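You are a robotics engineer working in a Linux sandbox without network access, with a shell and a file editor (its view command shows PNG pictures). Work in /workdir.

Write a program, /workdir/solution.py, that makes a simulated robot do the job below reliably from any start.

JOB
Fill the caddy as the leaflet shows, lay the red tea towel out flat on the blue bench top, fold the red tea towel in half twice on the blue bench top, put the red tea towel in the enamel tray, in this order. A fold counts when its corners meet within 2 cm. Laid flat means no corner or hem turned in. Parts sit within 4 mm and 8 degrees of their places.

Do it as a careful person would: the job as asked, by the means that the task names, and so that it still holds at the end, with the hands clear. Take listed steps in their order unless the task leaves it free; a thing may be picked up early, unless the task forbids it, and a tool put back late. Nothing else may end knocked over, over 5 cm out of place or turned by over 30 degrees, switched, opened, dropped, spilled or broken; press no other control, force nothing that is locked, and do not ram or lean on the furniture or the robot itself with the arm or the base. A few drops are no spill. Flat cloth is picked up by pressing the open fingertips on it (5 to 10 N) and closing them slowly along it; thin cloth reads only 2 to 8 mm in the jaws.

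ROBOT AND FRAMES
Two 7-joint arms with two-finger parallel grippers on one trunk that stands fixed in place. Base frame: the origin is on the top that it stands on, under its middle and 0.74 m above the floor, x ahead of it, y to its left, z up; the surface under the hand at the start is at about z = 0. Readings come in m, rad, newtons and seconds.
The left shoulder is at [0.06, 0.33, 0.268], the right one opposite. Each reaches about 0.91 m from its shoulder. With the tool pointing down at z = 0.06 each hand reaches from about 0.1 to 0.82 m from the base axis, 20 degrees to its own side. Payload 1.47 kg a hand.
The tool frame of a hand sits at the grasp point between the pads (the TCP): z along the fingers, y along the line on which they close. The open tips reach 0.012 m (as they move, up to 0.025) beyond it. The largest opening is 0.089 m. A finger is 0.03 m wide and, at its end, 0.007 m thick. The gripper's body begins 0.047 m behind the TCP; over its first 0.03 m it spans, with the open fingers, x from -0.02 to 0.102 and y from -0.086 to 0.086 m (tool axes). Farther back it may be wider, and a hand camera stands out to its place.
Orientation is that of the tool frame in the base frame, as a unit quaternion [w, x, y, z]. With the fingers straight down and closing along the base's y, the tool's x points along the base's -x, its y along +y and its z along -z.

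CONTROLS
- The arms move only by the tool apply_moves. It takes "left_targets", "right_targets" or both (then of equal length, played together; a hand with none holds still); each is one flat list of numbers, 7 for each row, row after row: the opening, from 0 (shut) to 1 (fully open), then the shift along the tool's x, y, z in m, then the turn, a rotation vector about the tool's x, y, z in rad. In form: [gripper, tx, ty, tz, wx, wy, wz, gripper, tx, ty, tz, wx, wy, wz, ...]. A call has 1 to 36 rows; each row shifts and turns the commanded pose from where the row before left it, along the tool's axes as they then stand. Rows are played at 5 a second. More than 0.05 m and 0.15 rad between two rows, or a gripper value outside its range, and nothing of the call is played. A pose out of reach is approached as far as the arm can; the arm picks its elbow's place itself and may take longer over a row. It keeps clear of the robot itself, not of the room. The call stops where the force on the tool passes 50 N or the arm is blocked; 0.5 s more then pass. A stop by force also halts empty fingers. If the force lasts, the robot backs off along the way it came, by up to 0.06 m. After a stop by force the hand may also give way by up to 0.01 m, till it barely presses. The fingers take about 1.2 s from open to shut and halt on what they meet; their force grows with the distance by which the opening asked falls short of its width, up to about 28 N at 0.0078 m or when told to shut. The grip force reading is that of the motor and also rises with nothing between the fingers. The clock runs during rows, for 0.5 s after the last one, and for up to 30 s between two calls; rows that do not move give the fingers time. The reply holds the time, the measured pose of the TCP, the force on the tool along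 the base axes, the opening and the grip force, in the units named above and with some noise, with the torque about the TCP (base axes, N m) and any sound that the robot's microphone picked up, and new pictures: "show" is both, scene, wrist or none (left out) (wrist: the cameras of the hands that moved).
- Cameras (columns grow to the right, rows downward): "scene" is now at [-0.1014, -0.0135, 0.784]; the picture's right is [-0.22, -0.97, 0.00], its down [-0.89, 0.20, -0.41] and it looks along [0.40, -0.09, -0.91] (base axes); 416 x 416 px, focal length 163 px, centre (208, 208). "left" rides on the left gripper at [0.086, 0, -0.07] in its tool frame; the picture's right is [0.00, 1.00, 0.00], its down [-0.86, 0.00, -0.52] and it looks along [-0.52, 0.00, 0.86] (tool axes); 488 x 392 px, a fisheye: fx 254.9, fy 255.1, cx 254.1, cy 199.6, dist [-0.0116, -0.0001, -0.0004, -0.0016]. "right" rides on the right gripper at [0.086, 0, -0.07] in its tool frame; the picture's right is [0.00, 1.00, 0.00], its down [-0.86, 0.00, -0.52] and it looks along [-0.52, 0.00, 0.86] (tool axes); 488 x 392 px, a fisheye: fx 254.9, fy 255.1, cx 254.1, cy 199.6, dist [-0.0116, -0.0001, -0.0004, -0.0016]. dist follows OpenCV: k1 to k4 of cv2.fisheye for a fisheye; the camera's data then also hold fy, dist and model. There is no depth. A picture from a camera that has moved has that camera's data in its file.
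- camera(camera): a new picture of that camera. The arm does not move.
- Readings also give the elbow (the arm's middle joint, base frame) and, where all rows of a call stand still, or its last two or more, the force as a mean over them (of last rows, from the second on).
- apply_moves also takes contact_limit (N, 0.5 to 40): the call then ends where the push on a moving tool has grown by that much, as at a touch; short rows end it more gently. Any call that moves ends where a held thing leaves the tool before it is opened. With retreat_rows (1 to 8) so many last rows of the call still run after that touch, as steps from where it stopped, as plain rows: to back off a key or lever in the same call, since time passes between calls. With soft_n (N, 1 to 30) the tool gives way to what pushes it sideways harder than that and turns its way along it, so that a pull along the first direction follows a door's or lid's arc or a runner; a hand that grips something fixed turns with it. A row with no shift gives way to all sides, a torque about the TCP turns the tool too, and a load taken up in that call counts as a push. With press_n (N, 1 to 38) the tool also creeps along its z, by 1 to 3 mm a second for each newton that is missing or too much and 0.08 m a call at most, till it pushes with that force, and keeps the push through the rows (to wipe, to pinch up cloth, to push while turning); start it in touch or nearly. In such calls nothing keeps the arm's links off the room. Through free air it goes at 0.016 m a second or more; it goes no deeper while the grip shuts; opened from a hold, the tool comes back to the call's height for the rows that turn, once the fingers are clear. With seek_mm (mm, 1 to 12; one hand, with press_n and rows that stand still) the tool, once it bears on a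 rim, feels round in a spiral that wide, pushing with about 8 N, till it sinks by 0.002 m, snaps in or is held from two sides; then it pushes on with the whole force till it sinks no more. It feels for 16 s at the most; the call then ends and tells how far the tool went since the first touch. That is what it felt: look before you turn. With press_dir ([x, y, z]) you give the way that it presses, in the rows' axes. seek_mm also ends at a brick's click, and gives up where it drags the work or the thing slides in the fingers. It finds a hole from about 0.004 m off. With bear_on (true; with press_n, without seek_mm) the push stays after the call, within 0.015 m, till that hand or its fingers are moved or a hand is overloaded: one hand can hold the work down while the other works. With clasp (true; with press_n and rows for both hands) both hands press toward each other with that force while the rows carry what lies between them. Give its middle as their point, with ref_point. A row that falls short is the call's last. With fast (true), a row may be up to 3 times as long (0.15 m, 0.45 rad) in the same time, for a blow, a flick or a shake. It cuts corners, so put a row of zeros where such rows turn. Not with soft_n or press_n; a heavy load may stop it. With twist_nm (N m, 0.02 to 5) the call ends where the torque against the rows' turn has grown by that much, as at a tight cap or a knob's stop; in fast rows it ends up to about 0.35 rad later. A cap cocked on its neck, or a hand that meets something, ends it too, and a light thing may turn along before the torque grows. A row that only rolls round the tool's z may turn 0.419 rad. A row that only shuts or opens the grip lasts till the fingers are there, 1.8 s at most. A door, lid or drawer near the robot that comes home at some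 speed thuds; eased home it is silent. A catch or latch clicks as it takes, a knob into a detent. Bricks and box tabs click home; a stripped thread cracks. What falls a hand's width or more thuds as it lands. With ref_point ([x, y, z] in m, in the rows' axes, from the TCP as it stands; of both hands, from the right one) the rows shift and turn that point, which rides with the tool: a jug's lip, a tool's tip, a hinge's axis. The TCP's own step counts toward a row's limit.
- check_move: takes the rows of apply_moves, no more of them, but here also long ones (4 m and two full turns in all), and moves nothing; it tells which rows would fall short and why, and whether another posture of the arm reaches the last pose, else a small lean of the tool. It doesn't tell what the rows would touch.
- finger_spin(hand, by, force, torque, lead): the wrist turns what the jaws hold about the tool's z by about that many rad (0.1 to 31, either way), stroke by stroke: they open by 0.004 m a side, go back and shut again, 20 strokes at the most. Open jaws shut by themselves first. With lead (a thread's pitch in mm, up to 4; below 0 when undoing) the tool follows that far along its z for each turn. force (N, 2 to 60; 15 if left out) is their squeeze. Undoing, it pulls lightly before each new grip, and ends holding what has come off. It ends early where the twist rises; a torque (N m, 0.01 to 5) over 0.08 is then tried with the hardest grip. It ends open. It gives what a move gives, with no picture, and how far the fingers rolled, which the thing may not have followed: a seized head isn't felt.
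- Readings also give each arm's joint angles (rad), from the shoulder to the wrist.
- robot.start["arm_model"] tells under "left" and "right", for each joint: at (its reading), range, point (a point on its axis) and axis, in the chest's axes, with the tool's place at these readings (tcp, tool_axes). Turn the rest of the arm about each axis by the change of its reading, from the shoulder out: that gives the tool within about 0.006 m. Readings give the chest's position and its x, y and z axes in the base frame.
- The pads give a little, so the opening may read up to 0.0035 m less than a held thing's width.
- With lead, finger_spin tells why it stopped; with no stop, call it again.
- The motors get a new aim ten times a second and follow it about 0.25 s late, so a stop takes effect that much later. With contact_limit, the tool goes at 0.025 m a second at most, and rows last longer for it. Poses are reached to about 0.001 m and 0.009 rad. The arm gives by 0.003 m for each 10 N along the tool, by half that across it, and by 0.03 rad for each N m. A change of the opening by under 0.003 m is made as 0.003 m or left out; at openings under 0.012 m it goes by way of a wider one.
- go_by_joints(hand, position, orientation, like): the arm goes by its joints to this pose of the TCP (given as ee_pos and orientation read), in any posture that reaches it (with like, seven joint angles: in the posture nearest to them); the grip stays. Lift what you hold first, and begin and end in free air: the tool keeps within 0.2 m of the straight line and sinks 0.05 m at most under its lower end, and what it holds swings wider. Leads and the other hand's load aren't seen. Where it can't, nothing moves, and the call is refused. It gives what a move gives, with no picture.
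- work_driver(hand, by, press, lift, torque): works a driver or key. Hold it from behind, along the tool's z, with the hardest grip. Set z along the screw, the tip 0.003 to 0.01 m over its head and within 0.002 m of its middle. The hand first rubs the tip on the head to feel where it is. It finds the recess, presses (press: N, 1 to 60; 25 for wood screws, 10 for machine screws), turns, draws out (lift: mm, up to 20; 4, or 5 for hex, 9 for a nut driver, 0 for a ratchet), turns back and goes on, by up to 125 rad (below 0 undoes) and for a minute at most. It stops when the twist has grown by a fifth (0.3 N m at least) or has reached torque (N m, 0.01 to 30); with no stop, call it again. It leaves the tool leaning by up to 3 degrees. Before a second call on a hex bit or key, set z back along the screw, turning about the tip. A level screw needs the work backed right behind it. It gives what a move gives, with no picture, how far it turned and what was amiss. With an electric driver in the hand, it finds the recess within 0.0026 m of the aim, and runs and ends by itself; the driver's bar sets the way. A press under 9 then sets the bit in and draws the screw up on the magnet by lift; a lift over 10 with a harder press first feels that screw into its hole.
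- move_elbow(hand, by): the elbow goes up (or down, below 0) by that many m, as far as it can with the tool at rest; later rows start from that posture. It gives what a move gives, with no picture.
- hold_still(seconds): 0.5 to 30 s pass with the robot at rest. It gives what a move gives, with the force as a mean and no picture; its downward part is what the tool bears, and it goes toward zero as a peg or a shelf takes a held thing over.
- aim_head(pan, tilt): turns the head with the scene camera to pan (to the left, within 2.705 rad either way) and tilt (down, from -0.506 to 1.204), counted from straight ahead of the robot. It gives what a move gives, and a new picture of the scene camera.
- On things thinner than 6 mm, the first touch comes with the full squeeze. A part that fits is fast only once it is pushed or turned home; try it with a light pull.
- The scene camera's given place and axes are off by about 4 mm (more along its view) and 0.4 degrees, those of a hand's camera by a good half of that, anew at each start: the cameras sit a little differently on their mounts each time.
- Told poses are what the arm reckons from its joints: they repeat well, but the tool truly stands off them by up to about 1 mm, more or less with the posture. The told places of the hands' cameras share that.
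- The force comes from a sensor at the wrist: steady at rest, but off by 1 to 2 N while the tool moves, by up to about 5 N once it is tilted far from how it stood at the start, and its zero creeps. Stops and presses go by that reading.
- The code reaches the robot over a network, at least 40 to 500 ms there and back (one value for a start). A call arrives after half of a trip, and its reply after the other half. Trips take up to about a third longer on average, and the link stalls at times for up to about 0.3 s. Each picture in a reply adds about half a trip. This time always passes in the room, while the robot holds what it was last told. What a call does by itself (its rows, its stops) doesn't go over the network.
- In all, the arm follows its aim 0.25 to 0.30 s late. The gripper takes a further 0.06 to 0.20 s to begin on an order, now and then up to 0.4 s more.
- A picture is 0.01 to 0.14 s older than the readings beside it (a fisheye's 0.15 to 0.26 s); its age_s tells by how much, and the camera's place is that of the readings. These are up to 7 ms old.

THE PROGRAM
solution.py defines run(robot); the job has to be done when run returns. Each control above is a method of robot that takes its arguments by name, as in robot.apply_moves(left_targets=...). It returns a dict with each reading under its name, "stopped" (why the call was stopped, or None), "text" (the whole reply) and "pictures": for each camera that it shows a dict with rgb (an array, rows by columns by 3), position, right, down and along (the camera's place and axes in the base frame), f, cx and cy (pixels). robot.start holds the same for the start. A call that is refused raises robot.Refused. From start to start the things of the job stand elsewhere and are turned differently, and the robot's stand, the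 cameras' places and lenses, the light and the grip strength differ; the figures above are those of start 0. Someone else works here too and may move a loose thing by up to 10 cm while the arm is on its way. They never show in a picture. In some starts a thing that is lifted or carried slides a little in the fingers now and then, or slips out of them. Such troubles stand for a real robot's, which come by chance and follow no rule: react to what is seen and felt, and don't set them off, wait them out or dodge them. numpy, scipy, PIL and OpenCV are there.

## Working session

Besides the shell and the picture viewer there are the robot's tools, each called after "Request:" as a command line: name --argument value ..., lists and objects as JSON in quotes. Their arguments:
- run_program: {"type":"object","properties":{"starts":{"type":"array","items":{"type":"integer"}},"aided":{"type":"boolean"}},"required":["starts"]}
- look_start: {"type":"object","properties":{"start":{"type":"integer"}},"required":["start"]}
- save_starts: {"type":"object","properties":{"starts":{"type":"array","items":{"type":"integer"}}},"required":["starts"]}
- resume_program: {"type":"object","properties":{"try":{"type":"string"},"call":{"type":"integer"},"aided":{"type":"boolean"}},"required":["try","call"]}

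Start 0 reads:
clock: 0.0
left_ee_pos: [0.4617, -0.0354, 0.2508]
left_orientation: [0.0, -0.001, 1.0, 0.0]
left_ft_force: [0.0, 0.0, 0.0]
left_torque: [0.0, 0.0, 0.0]
left_gripper_width: 0.0888
left_finger_force: 0.2
left_joint angles: [0.63, 0.234, 0.122, 1.684, -0.03, 1.225, -2.381]
left_elbow: [0.152, 0.2549, 0.5409]
right_ee_pos: [0.0683, -0.7304, 0.2948]
right_orientation: [0.0, 0.0, 1.0, 0.0]
right_ft_force: [0.0, 0.0, 0.0]
right_torque: [0.0, 0.0, 0.0]
right_gripper_width: 0.0888
right_finger_force: 0.1
right_joint angles: [-1.391, -0.267, -0.14, 2.122, -0.038, 1.285, 1.627]
right_elbow: [0.0479, -0.3049, 0.5641]
chest position: [-0.0, 0.0, 0.268]
chest axes: [[1.0, -0.0002, 0.0], [0.0002, 1.0, 0.0], [0.0, 0.0, 1.0]]
head pan, tilt: [-0.225, 1.15]
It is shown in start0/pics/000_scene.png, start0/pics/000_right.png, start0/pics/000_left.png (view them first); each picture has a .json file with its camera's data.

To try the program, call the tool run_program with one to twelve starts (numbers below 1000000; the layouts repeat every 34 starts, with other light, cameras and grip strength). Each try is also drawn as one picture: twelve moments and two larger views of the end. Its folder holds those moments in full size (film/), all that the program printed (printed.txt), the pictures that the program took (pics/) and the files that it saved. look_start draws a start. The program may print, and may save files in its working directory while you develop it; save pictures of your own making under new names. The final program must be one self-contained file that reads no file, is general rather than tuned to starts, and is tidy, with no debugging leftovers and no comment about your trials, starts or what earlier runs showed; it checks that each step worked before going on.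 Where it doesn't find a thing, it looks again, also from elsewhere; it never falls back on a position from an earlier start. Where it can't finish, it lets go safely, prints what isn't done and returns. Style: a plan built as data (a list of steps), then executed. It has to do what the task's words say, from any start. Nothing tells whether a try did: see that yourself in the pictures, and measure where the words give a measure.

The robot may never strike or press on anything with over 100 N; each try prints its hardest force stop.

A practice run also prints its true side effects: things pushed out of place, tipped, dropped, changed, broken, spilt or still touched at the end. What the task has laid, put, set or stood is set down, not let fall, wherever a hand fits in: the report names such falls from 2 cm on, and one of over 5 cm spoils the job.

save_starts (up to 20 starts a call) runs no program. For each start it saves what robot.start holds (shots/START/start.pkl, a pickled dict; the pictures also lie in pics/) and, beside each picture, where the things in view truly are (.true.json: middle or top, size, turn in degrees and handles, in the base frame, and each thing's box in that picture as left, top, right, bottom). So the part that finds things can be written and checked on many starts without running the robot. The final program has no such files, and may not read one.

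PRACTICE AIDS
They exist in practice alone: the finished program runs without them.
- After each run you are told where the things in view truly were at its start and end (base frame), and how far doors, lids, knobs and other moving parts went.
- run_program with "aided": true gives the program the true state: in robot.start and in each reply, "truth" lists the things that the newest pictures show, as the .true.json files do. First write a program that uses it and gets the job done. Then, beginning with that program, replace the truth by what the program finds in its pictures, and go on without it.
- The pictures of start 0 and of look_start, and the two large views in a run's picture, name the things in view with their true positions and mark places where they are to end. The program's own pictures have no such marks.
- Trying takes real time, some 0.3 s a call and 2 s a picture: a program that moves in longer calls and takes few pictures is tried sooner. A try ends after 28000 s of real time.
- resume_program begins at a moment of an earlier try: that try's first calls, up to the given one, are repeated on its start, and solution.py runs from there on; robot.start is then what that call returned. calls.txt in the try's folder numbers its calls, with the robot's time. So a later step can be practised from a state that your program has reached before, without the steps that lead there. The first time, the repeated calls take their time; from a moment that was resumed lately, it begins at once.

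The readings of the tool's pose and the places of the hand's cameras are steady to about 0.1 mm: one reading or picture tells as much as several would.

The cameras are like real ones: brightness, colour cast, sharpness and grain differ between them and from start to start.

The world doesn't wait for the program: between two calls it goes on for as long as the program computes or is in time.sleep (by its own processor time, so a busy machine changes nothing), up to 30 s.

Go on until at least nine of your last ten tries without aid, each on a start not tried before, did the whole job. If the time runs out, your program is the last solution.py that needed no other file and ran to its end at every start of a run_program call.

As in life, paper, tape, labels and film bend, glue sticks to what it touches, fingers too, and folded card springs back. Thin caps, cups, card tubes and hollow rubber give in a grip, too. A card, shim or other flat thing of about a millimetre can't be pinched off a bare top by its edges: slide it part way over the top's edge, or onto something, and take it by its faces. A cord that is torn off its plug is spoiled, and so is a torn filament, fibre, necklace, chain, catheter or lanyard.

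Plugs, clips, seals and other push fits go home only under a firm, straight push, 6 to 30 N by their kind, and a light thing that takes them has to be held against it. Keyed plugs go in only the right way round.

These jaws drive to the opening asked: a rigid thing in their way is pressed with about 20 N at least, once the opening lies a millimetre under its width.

```bash
cd /workdir; ls -laR . | head -50; cat start0/pics/*.json; nproc; free -g; python3 -c "import cv2, scipy, numpy; print(cv2.__version__, scipy.__version__, numpy.__version__)"; pip list 2>/dev/null
```

```text
.:
total 16
drwxr-xr-x  4 agent agent 4096 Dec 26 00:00 .
drwxr-xr-x 22 root  root  4096 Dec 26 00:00 ..
drwxr-xr-x  2 agent agent 4096 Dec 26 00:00 pics
drwxr-xr-x  3 agent agent 4096 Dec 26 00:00 start0

./pics:
total 8
drwxr-xr-x 2 agent agent 4096 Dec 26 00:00 .
drwxr-xr-x 4 agent agent 4096 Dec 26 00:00 ..

./start0:
total 12
drwxr-xr-x 3 agent agent 4096 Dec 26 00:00 .
drwxr-xr-x 4 agent agent 4096 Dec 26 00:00 ..
drwxr-xr-x 2 agent agent 4096 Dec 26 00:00 pics

./start0/pics:
total 900
drwxr-xr-x 2 agent agent   4096 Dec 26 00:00 .
drwxr-xr-x 3 agent agent   4096 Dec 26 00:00 ..
-rw-r--r-- 1 agent agent    272 Jan  1  1970 000_left.json
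-rw-r--r-- 1 agent agent 250208 Jan  1  1970 000_left.png
-rw-r--r-- 1 agent agent    276 Jan  1  1970 000_right.json
-rw-r--r-- 1 agent agent 326216 Jan  1  1970 000_right.png
-rw-r--r-- 1 agent agent    200 Jan  1  1970 000_scene.json
-rw-r--r-- 1 agent agent 316085 Jan  1  1970 000_scene.png
{"position": [0.376, -0.0348, 0.321], "right": [-0.002, 1.0, 0.0001], "down": [0.8569, 0.0018, 0.5156], "along": [0.5156, 0.0012, -0.8569], "f": 254.9, "cx": 254.1, "cy": 199.6, "fy": 255.1, "dist": [-0.0116, -0.0001, -0.0004, -0.0016], "model": "fisheye", "age_s": 0.201}{"position": [-0.0183, -0.7298, 0.3653], "right": [-0.0006, 1.0, 0.0003], "down": [0.8565, 0.0004, 0.5161], "along": [0.5161, 0.0006, -0.8565], "f": 254.9, "cx": 254.1, "cy": 199.6, "fy": 255.1, "dist": [-0.0116, -0.0001, -0.0004, -0.0016], "model": "fisheye", "age_s": 0.236}{"position": [-0.1014, -0.0135, 0.784], "right": [-0.2242, -0.9745, 0.0], "down": [-0.8895, 0.2046, -0.4086], "along": [0.3982, -0.0916, -0.9127], "f": 163.1, "cx": 208.0, "cy": 208.0, "age_s": 0.025}2
               total        used        free      shared  buff/cache   available
Mem:               3           0           3           0           0           3
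Swap:              0           0           0
4.12.0 1.16.1 2.3.5
```

View /workdir/start0/pics/000_scene.png

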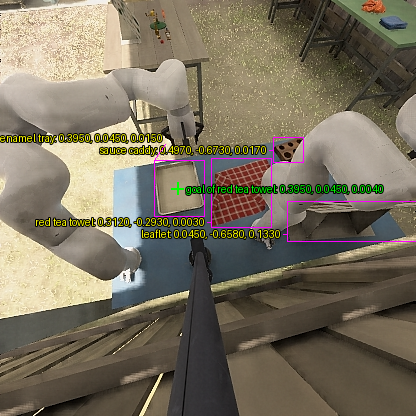

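View /workdir/start0/pics/000_left.png

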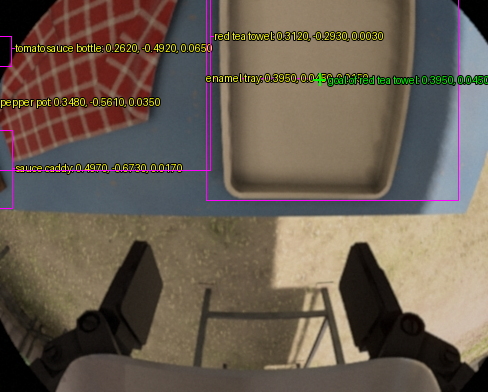

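View /workdir/start0/pics/000_right.png

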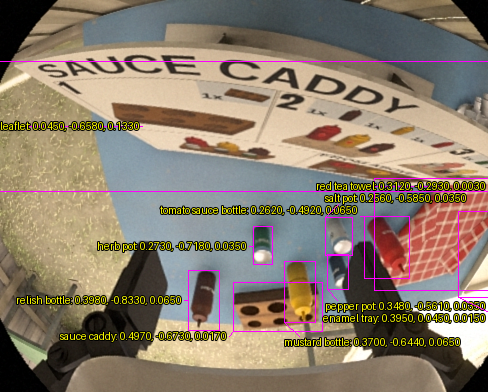

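Request:
save_starts --starts '[0,1,2,3,4,5,6,7,8,9,10,11,12,13,14,15,16,17,18,19]'

```text
shots/0: start.pkl, pics/000_scene.true.json, pics/000_right.true.json, pics/000_left.true.json
shots/1: start.pkl, pics/000_scene.true.json, pics/000_right.true.json, pics/000_left.true.json
shots/2: start.pkl, pics/000_scene.true.json, pics/000_right.true.json, pics/000_left.true.json
shots/3: start.pkl, pics/000_scene.true.json, pics/000_right.true.json, pics/000_left.true.json
shots/4: start.pkl, pics/000_scene.true.json, pics/000_right.true.json, pics/000_left.true.json
shots/5: start.pkl, pics/000_scene.true.json, pics/000_right.true.json, pics/000_left.true.json
shots/6: start.pkl, pics/000_scene.true.json, pics/000_right.true.json, pics/000_left.true.json
shots/7: start.pkl, pics/000_scene.true.json, pics/000_right.true.json, pics/000_left.true.json
shots/8: start.pkl, pics/000_scene.true.json, pics/000_right.true.json, pics/000_left.true.json
shots/9: start.pkl, pics/000_scene.true.json, pics/000_right.true.json, pics/000_left.true.json
shots/10: start.pkl, pics/000_scene.true.json, pics/000_right.true.json, pics/000_left.true.json
shots/11: start.pkl, pics/000_scene.true.json, pics/000_right.true.json, pics/000_left.true.json
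shots/12: start.pkl, pics/000_scene.true.json, pics/000_right.true.json, pics/000_left.true.json
shots/13: start.pkl, pics/000_scene.true.json, pics/000_right.true.json, pics/000_left.true.json
shots/14: start.pkl, pics/000_scene.true.json, pics/000_right.true.json, pics/000_left.true.json
shots/15: start.pkl, pics/000_scene.true.json, pics/000_right.true.json, pics/000_left.true.json
shots/16: start.pkl, pics/000_scene.true.json, pics/000_right.true.json, pics/000_left.true.json
shots/17: start.pkl, pics/000_scene.true.json, pics/000_right.true.json, pics/000_left.true.json
shots/18: start.pkl, pics/000_scene.true.json, pics/000_right.true.json, pics/000_left.true.json
shots/19: start.pkl, pics/000_scene.true.json, pics/000_right.true.json, pics/000_left.true.json
```

Request:
look_start --start 1

```text
clock: 0.0
left_ee_pos: [0.4627, -0.0047, 0.2821]
left_orientation: [0.0, 0.0, 1.0, 0.0]
left_ft_force: [0.0, 0.0, 0.0]
left_torque: [0.0, 0.0, 0.0]
left_gripper_width: 0.0888
left_finger_force: 0.0
left_joint angles: [0.524, 0.157, 0.185, 1.696, -0.03, 1.29, -2.426]
left_elbow: [0.1389, 0.2731, 0.549]
right_ee_pos: [0.0688, -0.7301, 0.2913]
right_orientation: [0.0, -0.001, 1.0, 0.0]
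right_ft_force: [0.0, 0.0, 0.0]
right_torque: [0.0, 0.0, 0.0]
right_gripper_width: 0.0888
right_finger_force: 0.0
right_joint angles: [-1.538, -0.264, -0.01, 2.133, -0.002, 1.274, 1.593]
right_elbow: [0.0591, -0.304, 0.565]
chest position: [-0.0, -0.0001, 0.268]
chest axes: [[1.0, -0.0002, 0.0], [0.0002, 1.0, 0.0], [0.0, 0.0, 1.0]]
head pan, tilt: [-0.166, 1.201]
pictures: runs/002_start1/pics/000_scene.png, runs/002_start1/pics/000_right.png, runs/002_start1/pics/000_left.png
```

```bash
cd /workdir; ls shots/0 shots/0/pics; for f in shots/0/pics/*.true.json; do echo $f; cat $f; echo; done; python3 -c "
import pickle
d=pickle.load(open('shots/0/start.pkl','rb'))
for k,v in d.items():
    if k=='pictures':
        for c,p in v.items(): print(c,{a:(b if a!='rgb' else b.shape) for a,b in p.items()})
    else: print(k,v)
"
```

```text
shots/0:
pics
start.pkl

shots/0/pics:
000_left.json
000_left.png
000_left.true.json
000_right.json
000_right.png
000_right.true.json
000_scene.json
000_scene.png
000_scene.true.json
shots/0/pics/000_left.true.json
{"time_s": 0.0, "things": [{"name": "sauce caddy", "centre": [0.497, -0.673, 0.017], "size": [0.188, 0.12, 0.034], "yaw": 100.0, "tilt": 0, "foot_top_z": [0.0, 0.034], "box": [-29, 130, 12, 208]}, {"name": "tomato sauce bottle", "centre": [0.262, -0.492, 0.065], "size": [0.042, 0.042, 0.13], "yaw": 70.0, "tilt": 0, "foot_top_z": [0.0, 0.13], "box": [-7, 36, 11, 66]}, {"name": "mustard bottle", "centre": [0.37, -0.644, 0.065], "size": [0.042, 0.042, 0.13], "yaw": 105.0, "tilt": 0, "foot_top_z": [0.0, 0.13]}, {"name": "relish bottle", "centre": [0.398, -0.833, 0.065], "size": [0.042, 0.042, 0.13], "yaw": -137.0, "tilt": 0, "foot_top_z": [0.0, 0.13]}, {"name": "salt pot", "centre": [0.256, -0.585, 0.035], "size": [0.032, 0.032, 0.07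], "yaw": 15.0, "tilt": 0, "foot_top_z": [0.0, 0.07]}, {"name": "pepper pot", "centre": [0.348, -0.561, 0.035], "size": [0.032, 0.032, 0.07], "yaw": -8.0, "tilt": 0, "foot_top_z": [0.0, 0.07], "box": [-20, 90, -6, 115]}, {"name": "herb pot", "centre": [0.273, -0.718, 0.035], "size": [0.032, 0.032, 0.07], "yaw": 79.0, "tilt": 0, "foot_top_z": [0.0, 0.07]}, {"name": "red tea towel", "centre": [0.312, -0.293, 0.003], "corners": [[0.483, -0.504, 0.004], [0.443, -0.172, 0.011], [0.136, -0.082, 0.004], [0.164, -0.372, 0.008]], "top_z": 0.025, "own_corners": [[0.385, -0.255, 0.002], [0.136, -0.082, 0.004], [0.298, -0.318, 0.002], [0.483, -0.504, 0.004]], "lies_open": 0.72, "box": [-28, -81, 210, 170]}, {"name": "blue bench top", "top": [0.24, -0.3, 0.0], "size": [1.38, 0.7], "yaw": 90.0}, {"name": "towel tray", "top": [0.395, 0.045, 0.004], "size": [0.217, 0.292], "yaw": 90.0}, {"name": "leaflet", "centre": [0.045, -0.658, 0.133], "size": [0.42, 0.193, 0.265], "yaw": 81.0, "tilt": 0, "foot_top_z": [0.0, 0.265]}, {"name": "enamel tray", "centre": [0.395, 0.045, 0.015], "size": [0.225, 0.3, 0.03], "yaw": 90.0, "tilt": 0, "foot_top_z": [0.0, 0.03], "box": [206, -45, 458, 200]}]}
shots/0/pics/000_right.true.json
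{"time_s": 0.0, "things": [{"name": "sauce caddy", "centre": [0.497, -0.673, 0.017], "size": [0.188, 0.12, 0.034], "yaw": 100.0, "tilt": 0, "foot_top_z": [0.0, 0.034], "box": [233, 282, 322, 331]}, {"name": "tomato sauce bottle", "centre": [0.262, -0.492, 0.065], "size": [0.042, 0.042, 0.13], "yaw": 70.0, "tilt": 0, "foot_top_z": [0.0, 0.13], "box": [364, 216, 409, 278]}, {"name": "mustard bottle", "centre": [0.37, -0.644, 0.065], "size": [0.042, 0.042, 0.13], "yaw": 105.0, "tilt": 0, "foot_top_z": [0.0, 0.13], "box": [284, 261, 315, 322]}, {"name": "relish bottle", "centre": [0.398, -0.833, 0.065], "size": [0.042, 0.042, 0.13], "yaw": -137.0, "tilt": 0, "foot_top_z": [0.0, 0.13], "box": [188, 270, 219, 330]}, {"name": "salt pot", "centre": [0.256, -0.585, 0.035], "size": [0.032, 0.032, 0.07], "yaw": 15.0, "tilt": 0, "foot_top_z": [0.0, 0.07], "box": [325, 217, 352, 255]}, {"name": "pepper pot", "centre": [0.348, -0.561, 0.035], "size": [0.032, 0.032, 0.07], "yaw": -8.0, "tilt": 0, "foot_top_z": [0.0, 0.07], "box": [327, 254, 348, 289]}, {"name": "herb pot", "centre": [0.273, -0.718, 0.035], "size": [0.032, 0.032, 0.07], "yaw": 79.0, "tilt": 0, "foot_top_z": [0.0, 0.07], "box": [253, 226, 272, 264]}, {"name": "red tea towel", "centre": [0.312, -0.293, 0.003], "corners": [[0.483, -0.504, 0.004], [0.443, -0.172, 0.011], [0.136, -0.082, 0.004], [0.164, -0.372, 0.008]], "top_z": 0.025, "own_corners": [[0.385, -0.255, 0.002], [0.136, -0.082, 0.004], [0.298, -0.318, 0.002], [0.483, -0.504, 0.004]], "lies_open": 0.72, "box": [374, 178, 507, 290]}, {"name": "blue bench top", "top": [0.24, -0.3, 0.0], "size": [1.38, 0.7], "yaw": 90.0}, {"name": "towel tray", "top": [0.395, 0.045, 0.004], "size": [0.217, 0.292], "yaw": 90.0}, {"name": "leaflet", "centre": [0.045, -0.658, 0.133], "size":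 [0.42, 0.193, 0.265], "yaw": 81.0, "tilt": 0, "foot_top_z": [0.0, 0.265], "box": [-8, 61, 537, 191]}, {"name": "enamel tray", "centre": [0.395, 0.045, 0.015], "size": [0.225, 0.3, 0.03], "yaw": 90.0, "tilt": 0, "foot_top_z": [0.0, 0.03], "box": [458, 211, 535, 297]}]}
shots/0/pics/000_scene.true.json
{"time_s": 0.0, "things": [{"name": "sauce caddy", "centre": [0.497, -0.673, 0.017], "size": [0.188, 0.12, 0.034], "yaw": 100.0, "tilt": 0, "foot_top_z": [0.0, 0.034], "box": [273, 137, 303, 162]}, {"name": "tomato sauce bottle", "centre": [0.262, -0.492, 0.065], "size": [0.042, 0.042, 0.13], "yaw": 70.0, "tilt": 0, "foot_top_z": [0.0, 0.13]}, {"name": "mustard bottle", "centre": [0.37, -0.644, 0.065], "size": [0.042, 0.042, 0.13], "yaw": 105.0, "tilt": 0, "foot_top_z": [0.0, 0.13]}, {"name": "relish bottle", "centre": [0.398, -0.833, 0.065], "size": [0.042, 0.042, 0.13], "yaw": -137.0, "tilt": 0, "foot_top_z": [0.0, 0.13]}, {"name": "salt pot", "centre": [0.256, -0.585, 0.035], "size": [0.032, 0.032, 0.07], "yaw": 15.0, "tilt": 0, "foot_top_z": [0.0, 0.07]}, {"name": "pepper pot", "centre": [0.348, -0.561, 0.035], "size": [0.032, 0.032, 0.07], "yaw": -8.0, "tilt": 0, "foot_top_z": [0.0, 0.07]}, {"name": "herb pot", "centre": [0.273, -0.718, 0.035], "size": [0.032, 0.032, 0.07], "yaw": 79.0, "tilt": 0, "foot_top_z": [0.0, 0.07]}, {"name": "red tea towel", "centre": [0.312, -0.293, 0.003], "corners": [[0.483, -0.504, 0.004], [0.443, -0.172, 0.011], [0.136, -0.082, 0.004], [0.164, -0.372, 0.008]], "top_z": 0.025, "own_corners": [[0.385, -0.255, 0.002], [0.136, -0.082, 0.004], [0.298, -0.318, 0.002], [0.483, -0.504, 0.004]], "lies_open": 0.72, "box": [211, 158, 271, 227]}, {"name": "blue bench top", "top": [0.24, -0.3, 0.0], "size": [1.38, 0.7], "yaw": 90.0}, {"name": "towel tray",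 "top": [0.395, 0.045, 0.004], "size": [0.217, 0.292], "yaw": 90.0}, {"name": "leaflet", "centre": [0.045, -0.658, 0.133], "size": [0.42, 0.193, 0.265], "yaw": 81.0, "tilt": 0, "foot_top_z": [0.0, 0.265], "box": [287, 201, 416, 241]}, {"name": "enamel tray", "centre": [0.395, 0.045, 0.015], "size": [0.225, 0.3, 0.03], "yaw": 90.0, "tilt": 0, "foot_top_z": [0.0, 0.03], "box": [154, 160, 204, 216]}]}
stopped None
text clock: 0.0
left_ee_pos: [0.4617, -0.0354, 0.2508]
left_orientation: [0.0, -0.001, 1.0, 0.0]
left_ft_force: [0.0, 0.0, 0.0]
left_torque: [0.0, 0.0, 0.0]
left_gripper_width: 0.0888
left_finger_force: 0.2
left_joint angles: [0.63, 0.234, 0.122, 1.684, -0.03, 1.225, -2.381]
left_elbow: [0.152, 0.2549, 0.5409]
right_ee_pos: [0.0683, -0.7304, 0.2948]
right_orientation: [0.0, 0.0, 1.0, 0.0]
right_ft_force: [0.0, 0.0, 0.0]
right_torque: [0.0, 0.0, 0.0]
right_gripper_width: 0.0888
right_finger_force: 0.1
right_joint angles: [-1.391, -0.267, -0.14, 2.122, -0.038, 1.285, 1.627]
right_elbow: [0.0479, -0.3049, 0.5641]
chest position: [-0.0, 0.0, 0.268]
chest axes: [[1.0, -0.0002, 0.0], [0.0002, 1.0, 0.0], [0.0, 0.0, 1.0]]
head pan, tilt: [-0.225, 1.15]
clock 0.0
left_ee_pos [0.4617, -0.0354, 0.2508]
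left_orientation [0.0, -0.001, 1.0, 0.0]
left_ft_force [0.0, 0.0, 0.0]
left_torque [0.0, 0.0, 0.0]
left_gripper_width 0.0888
left_finger_force 0.2
left_joint angles [0.63, 0.234, 0.122, 1.684, -0.03, 1.225, -2.381]
left_elbow [0.152, 0.2549, 0.5409]
right_ee_pos [0.0683, -0.7304, 0.2948]
right_orientation [0.0, 0.0, 1.0, 0.0]
right_ft_force [0.0, 0.0, 0.0]
right_torque [0.0, 0.0, 0.0]
right_gripper_width 0.0888
right_finger_force 0.1
right_joint angles [-1.391, -0.267, -0.14, 2.122, -0.038, 1.285, 1.627]
right_elbow [0.0479, -0.3049, 0.5641]
chest position [-0.0, 0.0, 0.268]
chest axes [[1.0, -0.0002, 0.0], [0.0002, 1.0, 0.0], [0.0, 0.0, 1.0]]
head pan, tilt [-0.225, 1.15]
scene {'position': array([-0.1014, -0.0135,  0.784 ]), 'right': array([-0.2242, -0.9745,  0.    ]), 'down': array([-0.8895,  0.2046, -0.4086]), 'along': array([ 0.3982, -0.0916, -0.9127]), 'f': 163.1, 'cx': 208.0, 'cy': 208.0, 'age_s': 0.025, 'rgb': (416, 416, 3)}
right {'position': array([-0.0183, -0.7298,  0.3653]), 'right': array([-6.e-04,  1.e+00,  3.e-04]), 'down': array([8.565e-01, 4.000e-04, 5.161e-01]), 'along': array([ 5.161e-01,  6.000e-04, -8.565e-01]), 'f': 254.9, 'cx': 254.1, 'cy': 199.6, 'fy': 255.1, 'dist': array([-0.0116, -0.0001, -0.0004, -0.0016]), 'model': 'fisheye', 'age_s': 0.236, 'rgb': (392, 488, 3)}
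left {'position': array([ 0.376 , -0.0348,  0.321 ]), 'right': array([-2.e-03,  1.e+00,  1.e-04]), 'down': array([0.8569, 0.0018, 0.5156]), 'along': array([ 0.5156,  0.0012, -0.8569]), 'f': 254.9, 'cx': 254.1, 'cy': 199.6, 'fy': 255.1, 'dist': array([-0.0116, -0.0001, -0.0004, -0.0016]), 'model': 'fisheye', 'age_s': 0.201, 'rgb': (392, 488, 3)}
arm_model {'left': {'at': [0.62937, 0.23387, 0.1227, 1.68424, -0.02967, 1.22557, -2.3815], 'range': [[-3.05433, 3.05433], [-2.02458, 2.05949], [-3.05433, 3.05433], [-0.05236, 3.15905], [-3.05433, 3.05433], [-1.65806, 3.10669], [-3.05433, 3.05433]], 'point': [[0.06, 0.33, 0.0], [0.06, 0.33, 0.0], [0.1149, 0.29, 0.2851], [0.1521, 0.255, 0.273], [0.4066, 0.0169, 0.2298], [0.4066, 0.0169, 0.2298], [0.4617, -0.0354, 0.1328]], 'axis': [[0.0, 0.0, -1.0], [0.5886, 0.8084, 0.0], [-0.1874, 0.1365, -0.9728], [0.6804, 0.7323, -0.0284], [-0.6827, 0.6474, 0.3387], [0.688, 0.7257, -0.0004], [0.0005, 0.0, 1.0]], 'slides': [False, False, False, False, False, False, False], 'tcp': [0.4616, -0.0354, -0.017], 'tool_axes': [[-1.0, -0.0013, 0.0005], [-0.0013, 1.0, 0.0], [-0.0005, 0.0, -1.0]]}, 'right': {'at': [-1.39173, -0.26721, -0.13998, 2.12267, -0.03822, 1.28421, 1.62595], 'range': [[-3.05433, 3.05433], [-2.02458, 2.05949], [-3.05433, 3.05433], [-0.05236, 3.15905], [-3.05433, 3.05433], [-1.65806, 3.10669], [-3.05433, 3.05433]], 'point': [[0.06, -0.33, 0.0], [0.06, -0.33, 0.0], [0.0462, -0.2539, 0.2826], [0.0479, -0.3045, 0.2964], [0.0642, -0.6546, 0.2737], [0.0642, -0.6546, 0.2737], [0.0684, -0.7304, 0.1767]], 'axis': [[0.0, 0.0, 1.0], [0.984, 0.1781, 0.0], [-0.047, 0.2598, 0.9645], [0.9984, 0.044, 0.0368], [0.0526, -0.9577, -0.283], [0.9985, 0.0548, 0.0002], [0.0002, 0.0004, -1.0]], 'slides': [False, False, False, False, False, False, False], 'tcp':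 [0.0684, -0.7304, 0.0269], 'tool_axes': [[-1.0, 0.0003, -0.0002], [0.0003, 1.0, 0.0004], [0.0002, 0.0004, -1.0]]}}
```

Request:
save_starts --starts '[20,21,22,23,24,25,26,27,28,29,30,31,32,33]'

```text
shots/20: start.pkl, pics/000_scene.true.json, pics/000_right.true.json, pics/000_left.true.json
shots/21: start.pkl, pics/000_scene.true.json, pics/000_right.true.json, pics/000_left.true.json
shots/22: start.pkl, pics/000_scene.true.json, pics/000_right.true.json, pics/000_left.true.json
shots/23: start.pkl, pics/000_scene.true.json, pics/000_right.true.json, pics/000_left.true.json
shots/24: start.pkl, pics/000_scene.true.json, pics/000_right.true.json, pics/000_left.true.json
shots/25: start.pkl, pics/000_scene.true.json, pics/000_right.true.json, pics/000_left.true.json
shots/26: start.pkl, pics/000_scene.true.json, pics/000_right.true.json, pics/000_left.true.json
shots/27: start.pkl, pics/000_scene.true.json, pics/000_right.true.json, pics/000_left.true.json
shots/28: start.pkl, pics/000_scene.true.json, pics/000_right.true.json, pics/000_left.true.json
shots/29: start.pkl, pics/000_scene.true.json, pics/000_right.true.json, pics/000_left.true.json
shots/30: start.pkl, pics/000_scene.true.json, pics/000_right.true.json, pics/000_left.true.json
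shots/31: start.pkl, pics/000_scene.true.json, pics/000_right.true.json, pics/000_left.true.json
shots/32: start.pkl, pics/000_scene.true.json, pics/000_right.true.json, pics/000_left.true.json
shots/33: start.pkl, pics/000_scene.true.json, pics/000_right.true.json, pics/000_left.true.json
```

View /workdir/runs/002_start1/pics/000_scene.png

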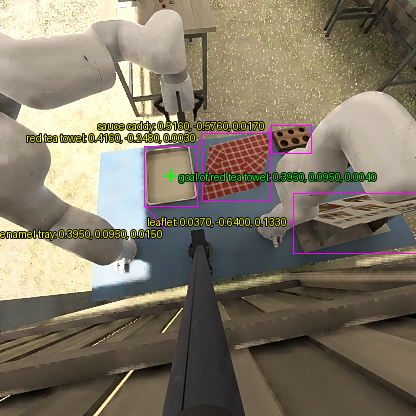

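```bash
cd /workdir; mkdir -p dev; cat > dev/tab.py <<'E'
import json,pickle,numpy as np,cv2
for s in range(34):
    T={}
    for c in ['scene','left','right']:
        for t in json.load(open(f'shots/{s}/pics/000_{c}.true.json'))['things']: T[t['name']]=t
    d=pickle.load(open(f'shots/{s}/start.pkl','rb'))
    print('---',s,'L',d['left_ee_pos'],'R',d['right_ee_pos'],d['head pan, tilt'],d['chest position'])
    for n,t in T.items():
        if 'corners' in t: print('  ',n,t['centre'],'own',t['own_corners'],t['top_z'],t['lies_open'])
        else: print('  ',n,t.get('centre',t.get('top')),t['size'],t['yaw'])
E
python3 dev/tab.py > dev/tab.txt; head -130 dev/tab.txt
```

```text
--- 0 L [0.4617, -0.0354, 0.2508] R [0.0683, -0.7304, 0.2948] [-0.225, 1.15] [-0.0, 0.0, 0.268]
   sauce caddy [0.497, -0.673, 0.017] [0.188, 0.12, 0.034] 100.0
   tomato sauce bottle [0.262, -0.492, 0.065] [0.042, 0.042, 0.13] 70.0
   mustard bottle [0.37, -0.644, 0.065] [0.042, 0.042, 0.13] 105.0
   relish bottle [0.398, -0.833, 0.065] [0.042, 0.042, 0.13] -137.0
   salt pot [0.256, -0.585, 0.035] [0.032, 0.032, 0.07] 15.0
   pepper pot [0.348, -0.561, 0.035] [0.032, 0.032, 0.07] -8.0
   herb pot [0.273, -0.718, 0.035] [0.032, 0.032, 0.07] 79.0
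   red tea towel [0.312, -0.293, 0.003] own [[0.385, -0.255, 0.002], [0.136, -0.082, 0.004], [0.298, -0.318, 0.002], [0.483, -0.504, 0.004]] 0.025 0.72
   blue bench top [0.24, -0.3, 0.0] [1.38, 0.7] 90.0
   towel tray [0.395, 0.045, 0.004] [0.217, 0.292] 90.0
   leaflet [0.045, -0.658, 0.133] [0.42, 0.193, 0.265] 81.0
   enamel tray [0.395, 0.045, 0.015] [0.225, 0.3, 0.03] 90.0
--- 1 L [0.4627, -0.0047, 0.2821] R [0.0688, -0.7301, 0.2913] [-0.166, 1.201] [-0.0, -0.0001, 0.268]
   sauce caddy [0.516, -0.576, 0.017] [0.188, 0.12, 0.034] 94.0
   tomato sauce bottle [0.208, -0.483, 0.065] [0.042, 0.042, 0.13] 100.0
   mustard bottle [0.343, -0.675, 0.065] [0.042, 0.042, 0.13] 5.0
   relish bottle [0.303, -0.774, 0.065] [0.042, 0.042, 0.13] 31.0
   salt pot [0.482, -0.786, 0.035] [0.032, 0.032, 0.07] 90.0
   pepper pot [0.314, -0.477, 0.035] [0.032, 0.032, 0.07] -26.0
   herb pot [0.197, -0.575, 0.035] [0.032, 0.032, 0.07] -124.0
   red tea towel [0.416, -0.248, 0.003] own [[0.489, -0.208, 0.002], [0.234, -0.043, 0.004], [0.405, -0.273, 0.002], [0.593, -0.454, 0.004]] 0.025 0.72
   blue bench top [0.24, -0.25, 0.0] [1.38, 0.7] 90.0
   towel tray [0.395, 0.095, 0.004] [0.217, 0.292] 90.0
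   leaflet [0.037, -0.64, 0.133] [0.42, 0.193, 0.265] 94.0
   enamel tray [0.395, 0.095, 0.015] [0.225, 0.3, 0.03] 90.0
--- 2 L [0.3895, -0.0407, 0.3231] R [0.0685, -0.7305, 0.259] [-0.26, 1.182] [-0.0002, -0.0001, 0.2681]
   sauce caddy [0.481, -0.634, 0.017] [0.188, 0.12, 0.034] 99.0
   tomato sauce bottle [0.223, -0.537, 0.065] [0.042, 0.042, 0.13] 164.0
   mustard bottle [0.32, -0.835, 0.065] [0.042, 0.042, 0.13] 127.0
   relish bottle [0.25, -0.711, 0.065] [0.042, 0.042, 0.13] 68.0
   salt pot [0.521, -0.788, 0.035] [0.032, 0.032, 0.07] -81.0
   pepper pot [0.414, -0.846, 0.035] [0.032, 0.032, 0.07] 29.0
   herb pot [0.307, -0.634, 0.035] [0.032, 0.032, 0.07] -90.0
   red tea towel [0.318, -0.291, 0.003] own [[0.39, -0.25, 0.002], [0.133, -0.088, 0.004], [0.307, -0.316, 0.002], [0.498, -0.494, 0.004]] 0.025 0.72
   blue bench top [0.24, -0.3, 0.0] [1.38, 0.7] 90.0
   towel tray [0.395, 0.045, 0.004] [0.217, 0.292] 90.0
   leaflet [0.069, -0.622, 0.133] [0.42, 0.193, 0.265] 87.0
   enamel tray [0.395, 0.045, 0.015] [0.225, 0.3, 0.03] 90.0
--- 3 L [0.3876, -0.0549, 0.2846] R [0.0681, -0.7305, 0.3518] [-0.258, 1.206] [-0.0001, -0.0, 0.2681]
   sauce caddy [0.506, -0.653, 0.017] [0.188, 0.12, 0.034] 86.0
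   tomato sauce bottle [0.224, -0.671, 0.065] [0.042, 0.042, 0.13] -95.0
   mustard bottle [0.308, -0.792, 0.065] [0.042, 0.042, 0.13] -123.0
   relish bottle [0.15, -0.44, 0.065] [0.042, 0.042, 0.13] -43.0
   salt pot [0.212, -0.778, 0.035] [0.032, 0.032, 0.07] -10.0
   pepper pot [0.39, -0.646, 0.035] [0.032, 0.032, 0.07] -39.0
   herb pot [0.352, -0.578, 0.035] [0.032, 0.032, 0.07] -52.0
   red tea towel [0.331, -0.295, 0.003] own [[0.404, -0.256, 0.002], [0.152, -0.087, 0.004], [0.318, -0.319, 0.002], [0.505, -0.503, 0.004]] 0.024 0.72
   blue bench top [0.24, -0.3, 0.0] [1.38, 0.7] 90.0
   towel tray [0.395, 0.045, 0.004] [0.217, 0.292] 90.0
   leaflet [0.017, -0.722, 0.133] [0.42, 0.193, 0.265] 94.0
   enamel tray [0.395, 0.045, 0.015] [0.225, 0.3, 0.03] 90.0
--- 4 L [0.3847, -0.0729, 0.3123] R [0.0681, -0.7305, 0.2488] [-0.248, 1.197] [-0.0001, 0.0, 0.268]
   sauce caddy [0.49, -0.675, 0.017] [0.188, 0.12, 0.034] 83.0
   tomato sauce bottle [0.267, -0.471, 0.065] [0.042, 0.042, 0.13] -164.0
   mustard bottle [0.291, -0.551, 0.065] [0.042, 0.042, 0.13] 171.0
   relish bottle [0.268, -0.711, 0.065] [0.042, 0.042, 0.13] 119.0
   salt pot [0.263, -0.634, 0.035] [0.032, 0.032, 0.07] 145.0
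   pepper pot [0.365, -0.527, 0.035] [0.032, 0.032, 0.07] -10.0
   herb pot [0.315, -0.822, 0.035] [0.032, 0.032, 0.07] -14.0
   red tea towel [0.401, -0.303, 0.003] own [[0.476, -0.266, 0.002], [0.228, -0.09, 0.004], [0.388, -0.327, 0.002], [0.569, -0.516, 0.004]] 0.024 0.72
   blue bench top [0.24, -0.3, 0.0] [1.38, 0.7] 90.0
   towel tray [0.395, 0.045, 0.004] [0.217, 0.292] 90.0
   leaflet [0.038, -0.659, 0.133] [0.42, 0.193, 0.265] 95.0
   enamel tray [0.395, 0.045, 0.015] [0.225, 0.3, 0.03] 90.0
--- 5 L [0.532, -0.0056, 0.2629] R [0.0692, -0.7301, 0.2863] [-0.175, 1.169] [0.0001, 0.0002, 0.268]
   sauce caddy [0.489, -0.702, 0.017] [0.188, 0.12, 0.034] 72.0
   tomato sauce bottle [0.545, -0.511, 0.065] [0.042, 0.042, 0.13] 68.0
   mustard bottle [0.377, -0.495, 0.065] [0.042, 0.042, 0.13] -7.0
   relish bottle [0.251, -0.675, 0.065] [0.042, 0.042, 0.13] 42.0
   salt pot [0.307, -0.471, 0.035] [0.032, 0.032, 0.07] 157.0
   pepper pot [0.173, -0.419, 0.035] [0.032, 0.032, 0.07] -152.0
   herb pot [0.357, -0.771, 0.035] [0.032, 0.032, 0.07] 91.0
   red tea towel [0.373, -0.258, 0.003] own [[0.445, -0.219, 0.002], [0.19, -0.054, 0.004], [0.361, -0.283, 0.002], [0.551, -0.463, 0.004]] 0.024 0.72
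   blue bench top [0.24, -0.25, 0.0] [1.38, 0.7] 90.0
   towel tray [0.395, 0.095, 0.004] [0.217, 0.292] 90.0
   leaflet [0.065, -0.679, 0.133] [0.42, 0.193, 0.265] 81.0
   enamel tray [0.395, 0.095, 0.015] [0.225, 0.3, 0.03] 90.0
--- 6 L [0.4563, -0.0723, 0.2591] R [0.0685, -0.7306, 0.3161] [-0.093, 1.183] [-0.0, -0.0001, 0.268]
   sauce caddy [0.489, -0.563, 0.017] [0.188, 0.12, 0.034] 93.0
   tomato sauce bottle [0.322, -0.533, 0.065] [0.042, 0.042, 0.13] 14.0
   mustard bottle [0.385, -0.569, 0.065] [0.042, 0.042, 0.13] 88.0
   relish bottle [0.344, -0.417, 0.065] [0.042, 0.042, 0.13] -19.0
   salt pot [0.267, -0.712, 0.035] [0.032, 0.032, 0.07] -92.0
   pepper pot [0.355, -0.724, 0.035] [0.032, 0.032, 0.07] 61.0
   herb pot [0.385, -0.648, 0.035] [0.032, 0.032, 0.07] 36.0
   red tea towel [0.398, -0.201, 0.003] own [[0.471, -0.161, 0.002], [0.216, 0.004, 0.004], [0.387, -0.227, 0.002], [0.575, -0.407, 0.003]] 0.025 0.72
   blue bench top [0.24, -0.2, 0.0] [1.38, 0.7] 90.0
   towel tray [0.395, 0.145, 0.004] [0.217, 0.292] 90.0
   leaflet [0.113, -0.644, 0.133] [0.42, 0.193, 0.265] 85.0
   enamel tray [0.395, 0.145, 0.015] [0.225, 0.3, 0.03] 90.0
--- 7 L [0.3898, -0.0378, 0.2897] R [0.0685, -0.7304, 0.3278] [-0.216, 1.222] [-0.0001, -0.0001, 0.268]
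   sauce caddy [0.444, -0.643, 0.017] [0.188, 0.12, 0.034] 94.0
   tomato sauce bottle [0.12, -0.469, 0.065] [0.042, 0.042, 0.13] 68.0
   mustard bottle [0.255, -0.62, 0.065] [0.042, 0.042, 0.13] 156.0
   relish bottle [0.319, -0.547, 0.065] [0.042, 0.042, 0.13] -94.0
   salt pot [0.245, -0.727, 0.035] [0.032, 0.032, 0.07] -84.0
   pepper pot [0.351, -0.806, 0.035] [0.032, 0.032, 0.07] -82.0
   herb pot [0.281, -0.791, 0.035] [0.032, 0.032, 0.07] -73.0
   red tea towel [0.333, -0.303, 0.003] own [[0.404, -0.261, 0.002], [0.143, -0.106, 0.004], [0.321, -0.329, 0.002], [0.518, -0.502, 0.004]] 0.024 0.72
   blue bench top [0.19, -0.3, 0.0] [1.38, 0.7] 90.0
   towel tray [0.345, 0.045, 0.004] [0.217, 0.292] 90.0
   leaflet [0.001, -0.74, 0.133] [0.42, 0.193, 0.265] 83.0
   enamel tray [0.345, 0.045, 0.015] [0.225, 0.3, 0.03] 90.0
--- 8 L [0.4623, -0.0239, 0.288] R [0.0682, -0.7303, 0.3014] [-0.12, 1.182] [0.0, -0.0001, 0.2679]
   sauce caddy [0.496, -0.597, 0.017] [0.188, 0.12, 0.034] 80.0
   tomato sauce bottle [0.313, -0.524, 0.065] [0.042, 0.042, 0.13] 45.0
   mustard bottle [0.506, -0.748, 0.065] [0.042, 0.042, 0.13] 3.0
   relish bottle [0.317, -0.663, 0.065] [0.042, 0.042, 0.13] -166.0
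   salt pot [0.327, -0.446, 0.035] [0.032, 0.032, 0.07] 15.0
   pepper pot [0.317, -0.784, 0.035] [0.032, 0.032, 0.07] 1.0
   herb pot [0.346, -0.59, 0.035] [0.032, 0.032, 0.07] 75.0
   red tea towel [0.395, -0.237, 0.003] own [[0.467, -0.195, 0.002], [0.21, -0.035, 0.004], [0.384, -0.262, 0.002], [0.575, -0.44, 0.004]] 0.025 0.72
   blue bench top [0.24, -0.25, 0.0] [1.38, 0.7] 90.0
   towel tray [0.395, 0.095, 0.004] [0.217, 0.292] 90.0
   leaflet [0.025, -0.635, 0.133] [0.42, 0.193, 0.265] 94.0
   enamel tray [0.395, 0.095, 0.015] [0.225, 0.3, 0.03] 90.0
--- 9 L [0.457, -0.0719, 0.2542] R [0.0684, -0.7302, 0.3524] [-0.234, 1.199] [0.0002, -0.0002, 0.268]
   sauce caddy [0.518, -0.706, 0.017] [0.188, 0.12, 0.034] 90.0
   tomato sauce bottle [0.241, -0.764, 0.065] [0.042, 0.042, 0.13] 98.0
   mustard bottle [0.301, -0.841, 0.065] [0.042, 0.042, 0.13] 71.0
   relish bottle [0.266, -0.614, 0.065] [0.042, 0.042, 0.13] 148.0
   salt pot [0.469, -0.566, 0.035] [0.032, 0.032, 0.07] -85.0
   pepper pot [0.272, -0.547, 0.035] [0.032, 0.032, 0.07] 138.0
   herb pot [0.314, -0.482, 0.035] [0.032, 0.032, 0.07] 79.0
   red tea towel [0.403, -0.296, 0.003] own [[0.475, -0.258, 0.002], [0.227, -0.085, 0.004], [0.389, -0.321, 0.002], [0.574, -0.506, 0.004]] 0.025 0.72
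   blue bench top [0.24, -0.3, 0.0] [1.38, 0.7] 90.0
   towel tray [0.395, 0.045, 0.004] [0.217, 0.292] 90.0
   enamel tray [0.395, 0.045, 0.015] [0.225, 0.3, 0.03] 90.0
   leaflet [0.067, -0.619, 0.133] [0.42, 0.193, 0.265] 90.0
```

```bash
cd /workdir; cat > dev/mont.py <<'E'
import pickle,numpy as np,cv2
for cam in ['scene','right','left']:
  for g in range(3):
    ims=[]
    for s in range(g*12,g*12+12):
        if s<34:
            im=pickle.load(open(f'shots/{s}/start.pkl','rb'))['pictures'][cam]['rgb'][:,:,::-1].copy()
            cv2.putText(im,str(s),(5,25),0,0.8,(0,255,255),2)
        else: im=im*0
        ims.append(im)
    cv2.imwrite(f'dev/m_{cam}{g}.png',np.vstack([np.hstack(ims[i*4:i*4+4]) for i in range(3)]))
E
python3 dev/mont.py
```

```text
(no output)
```

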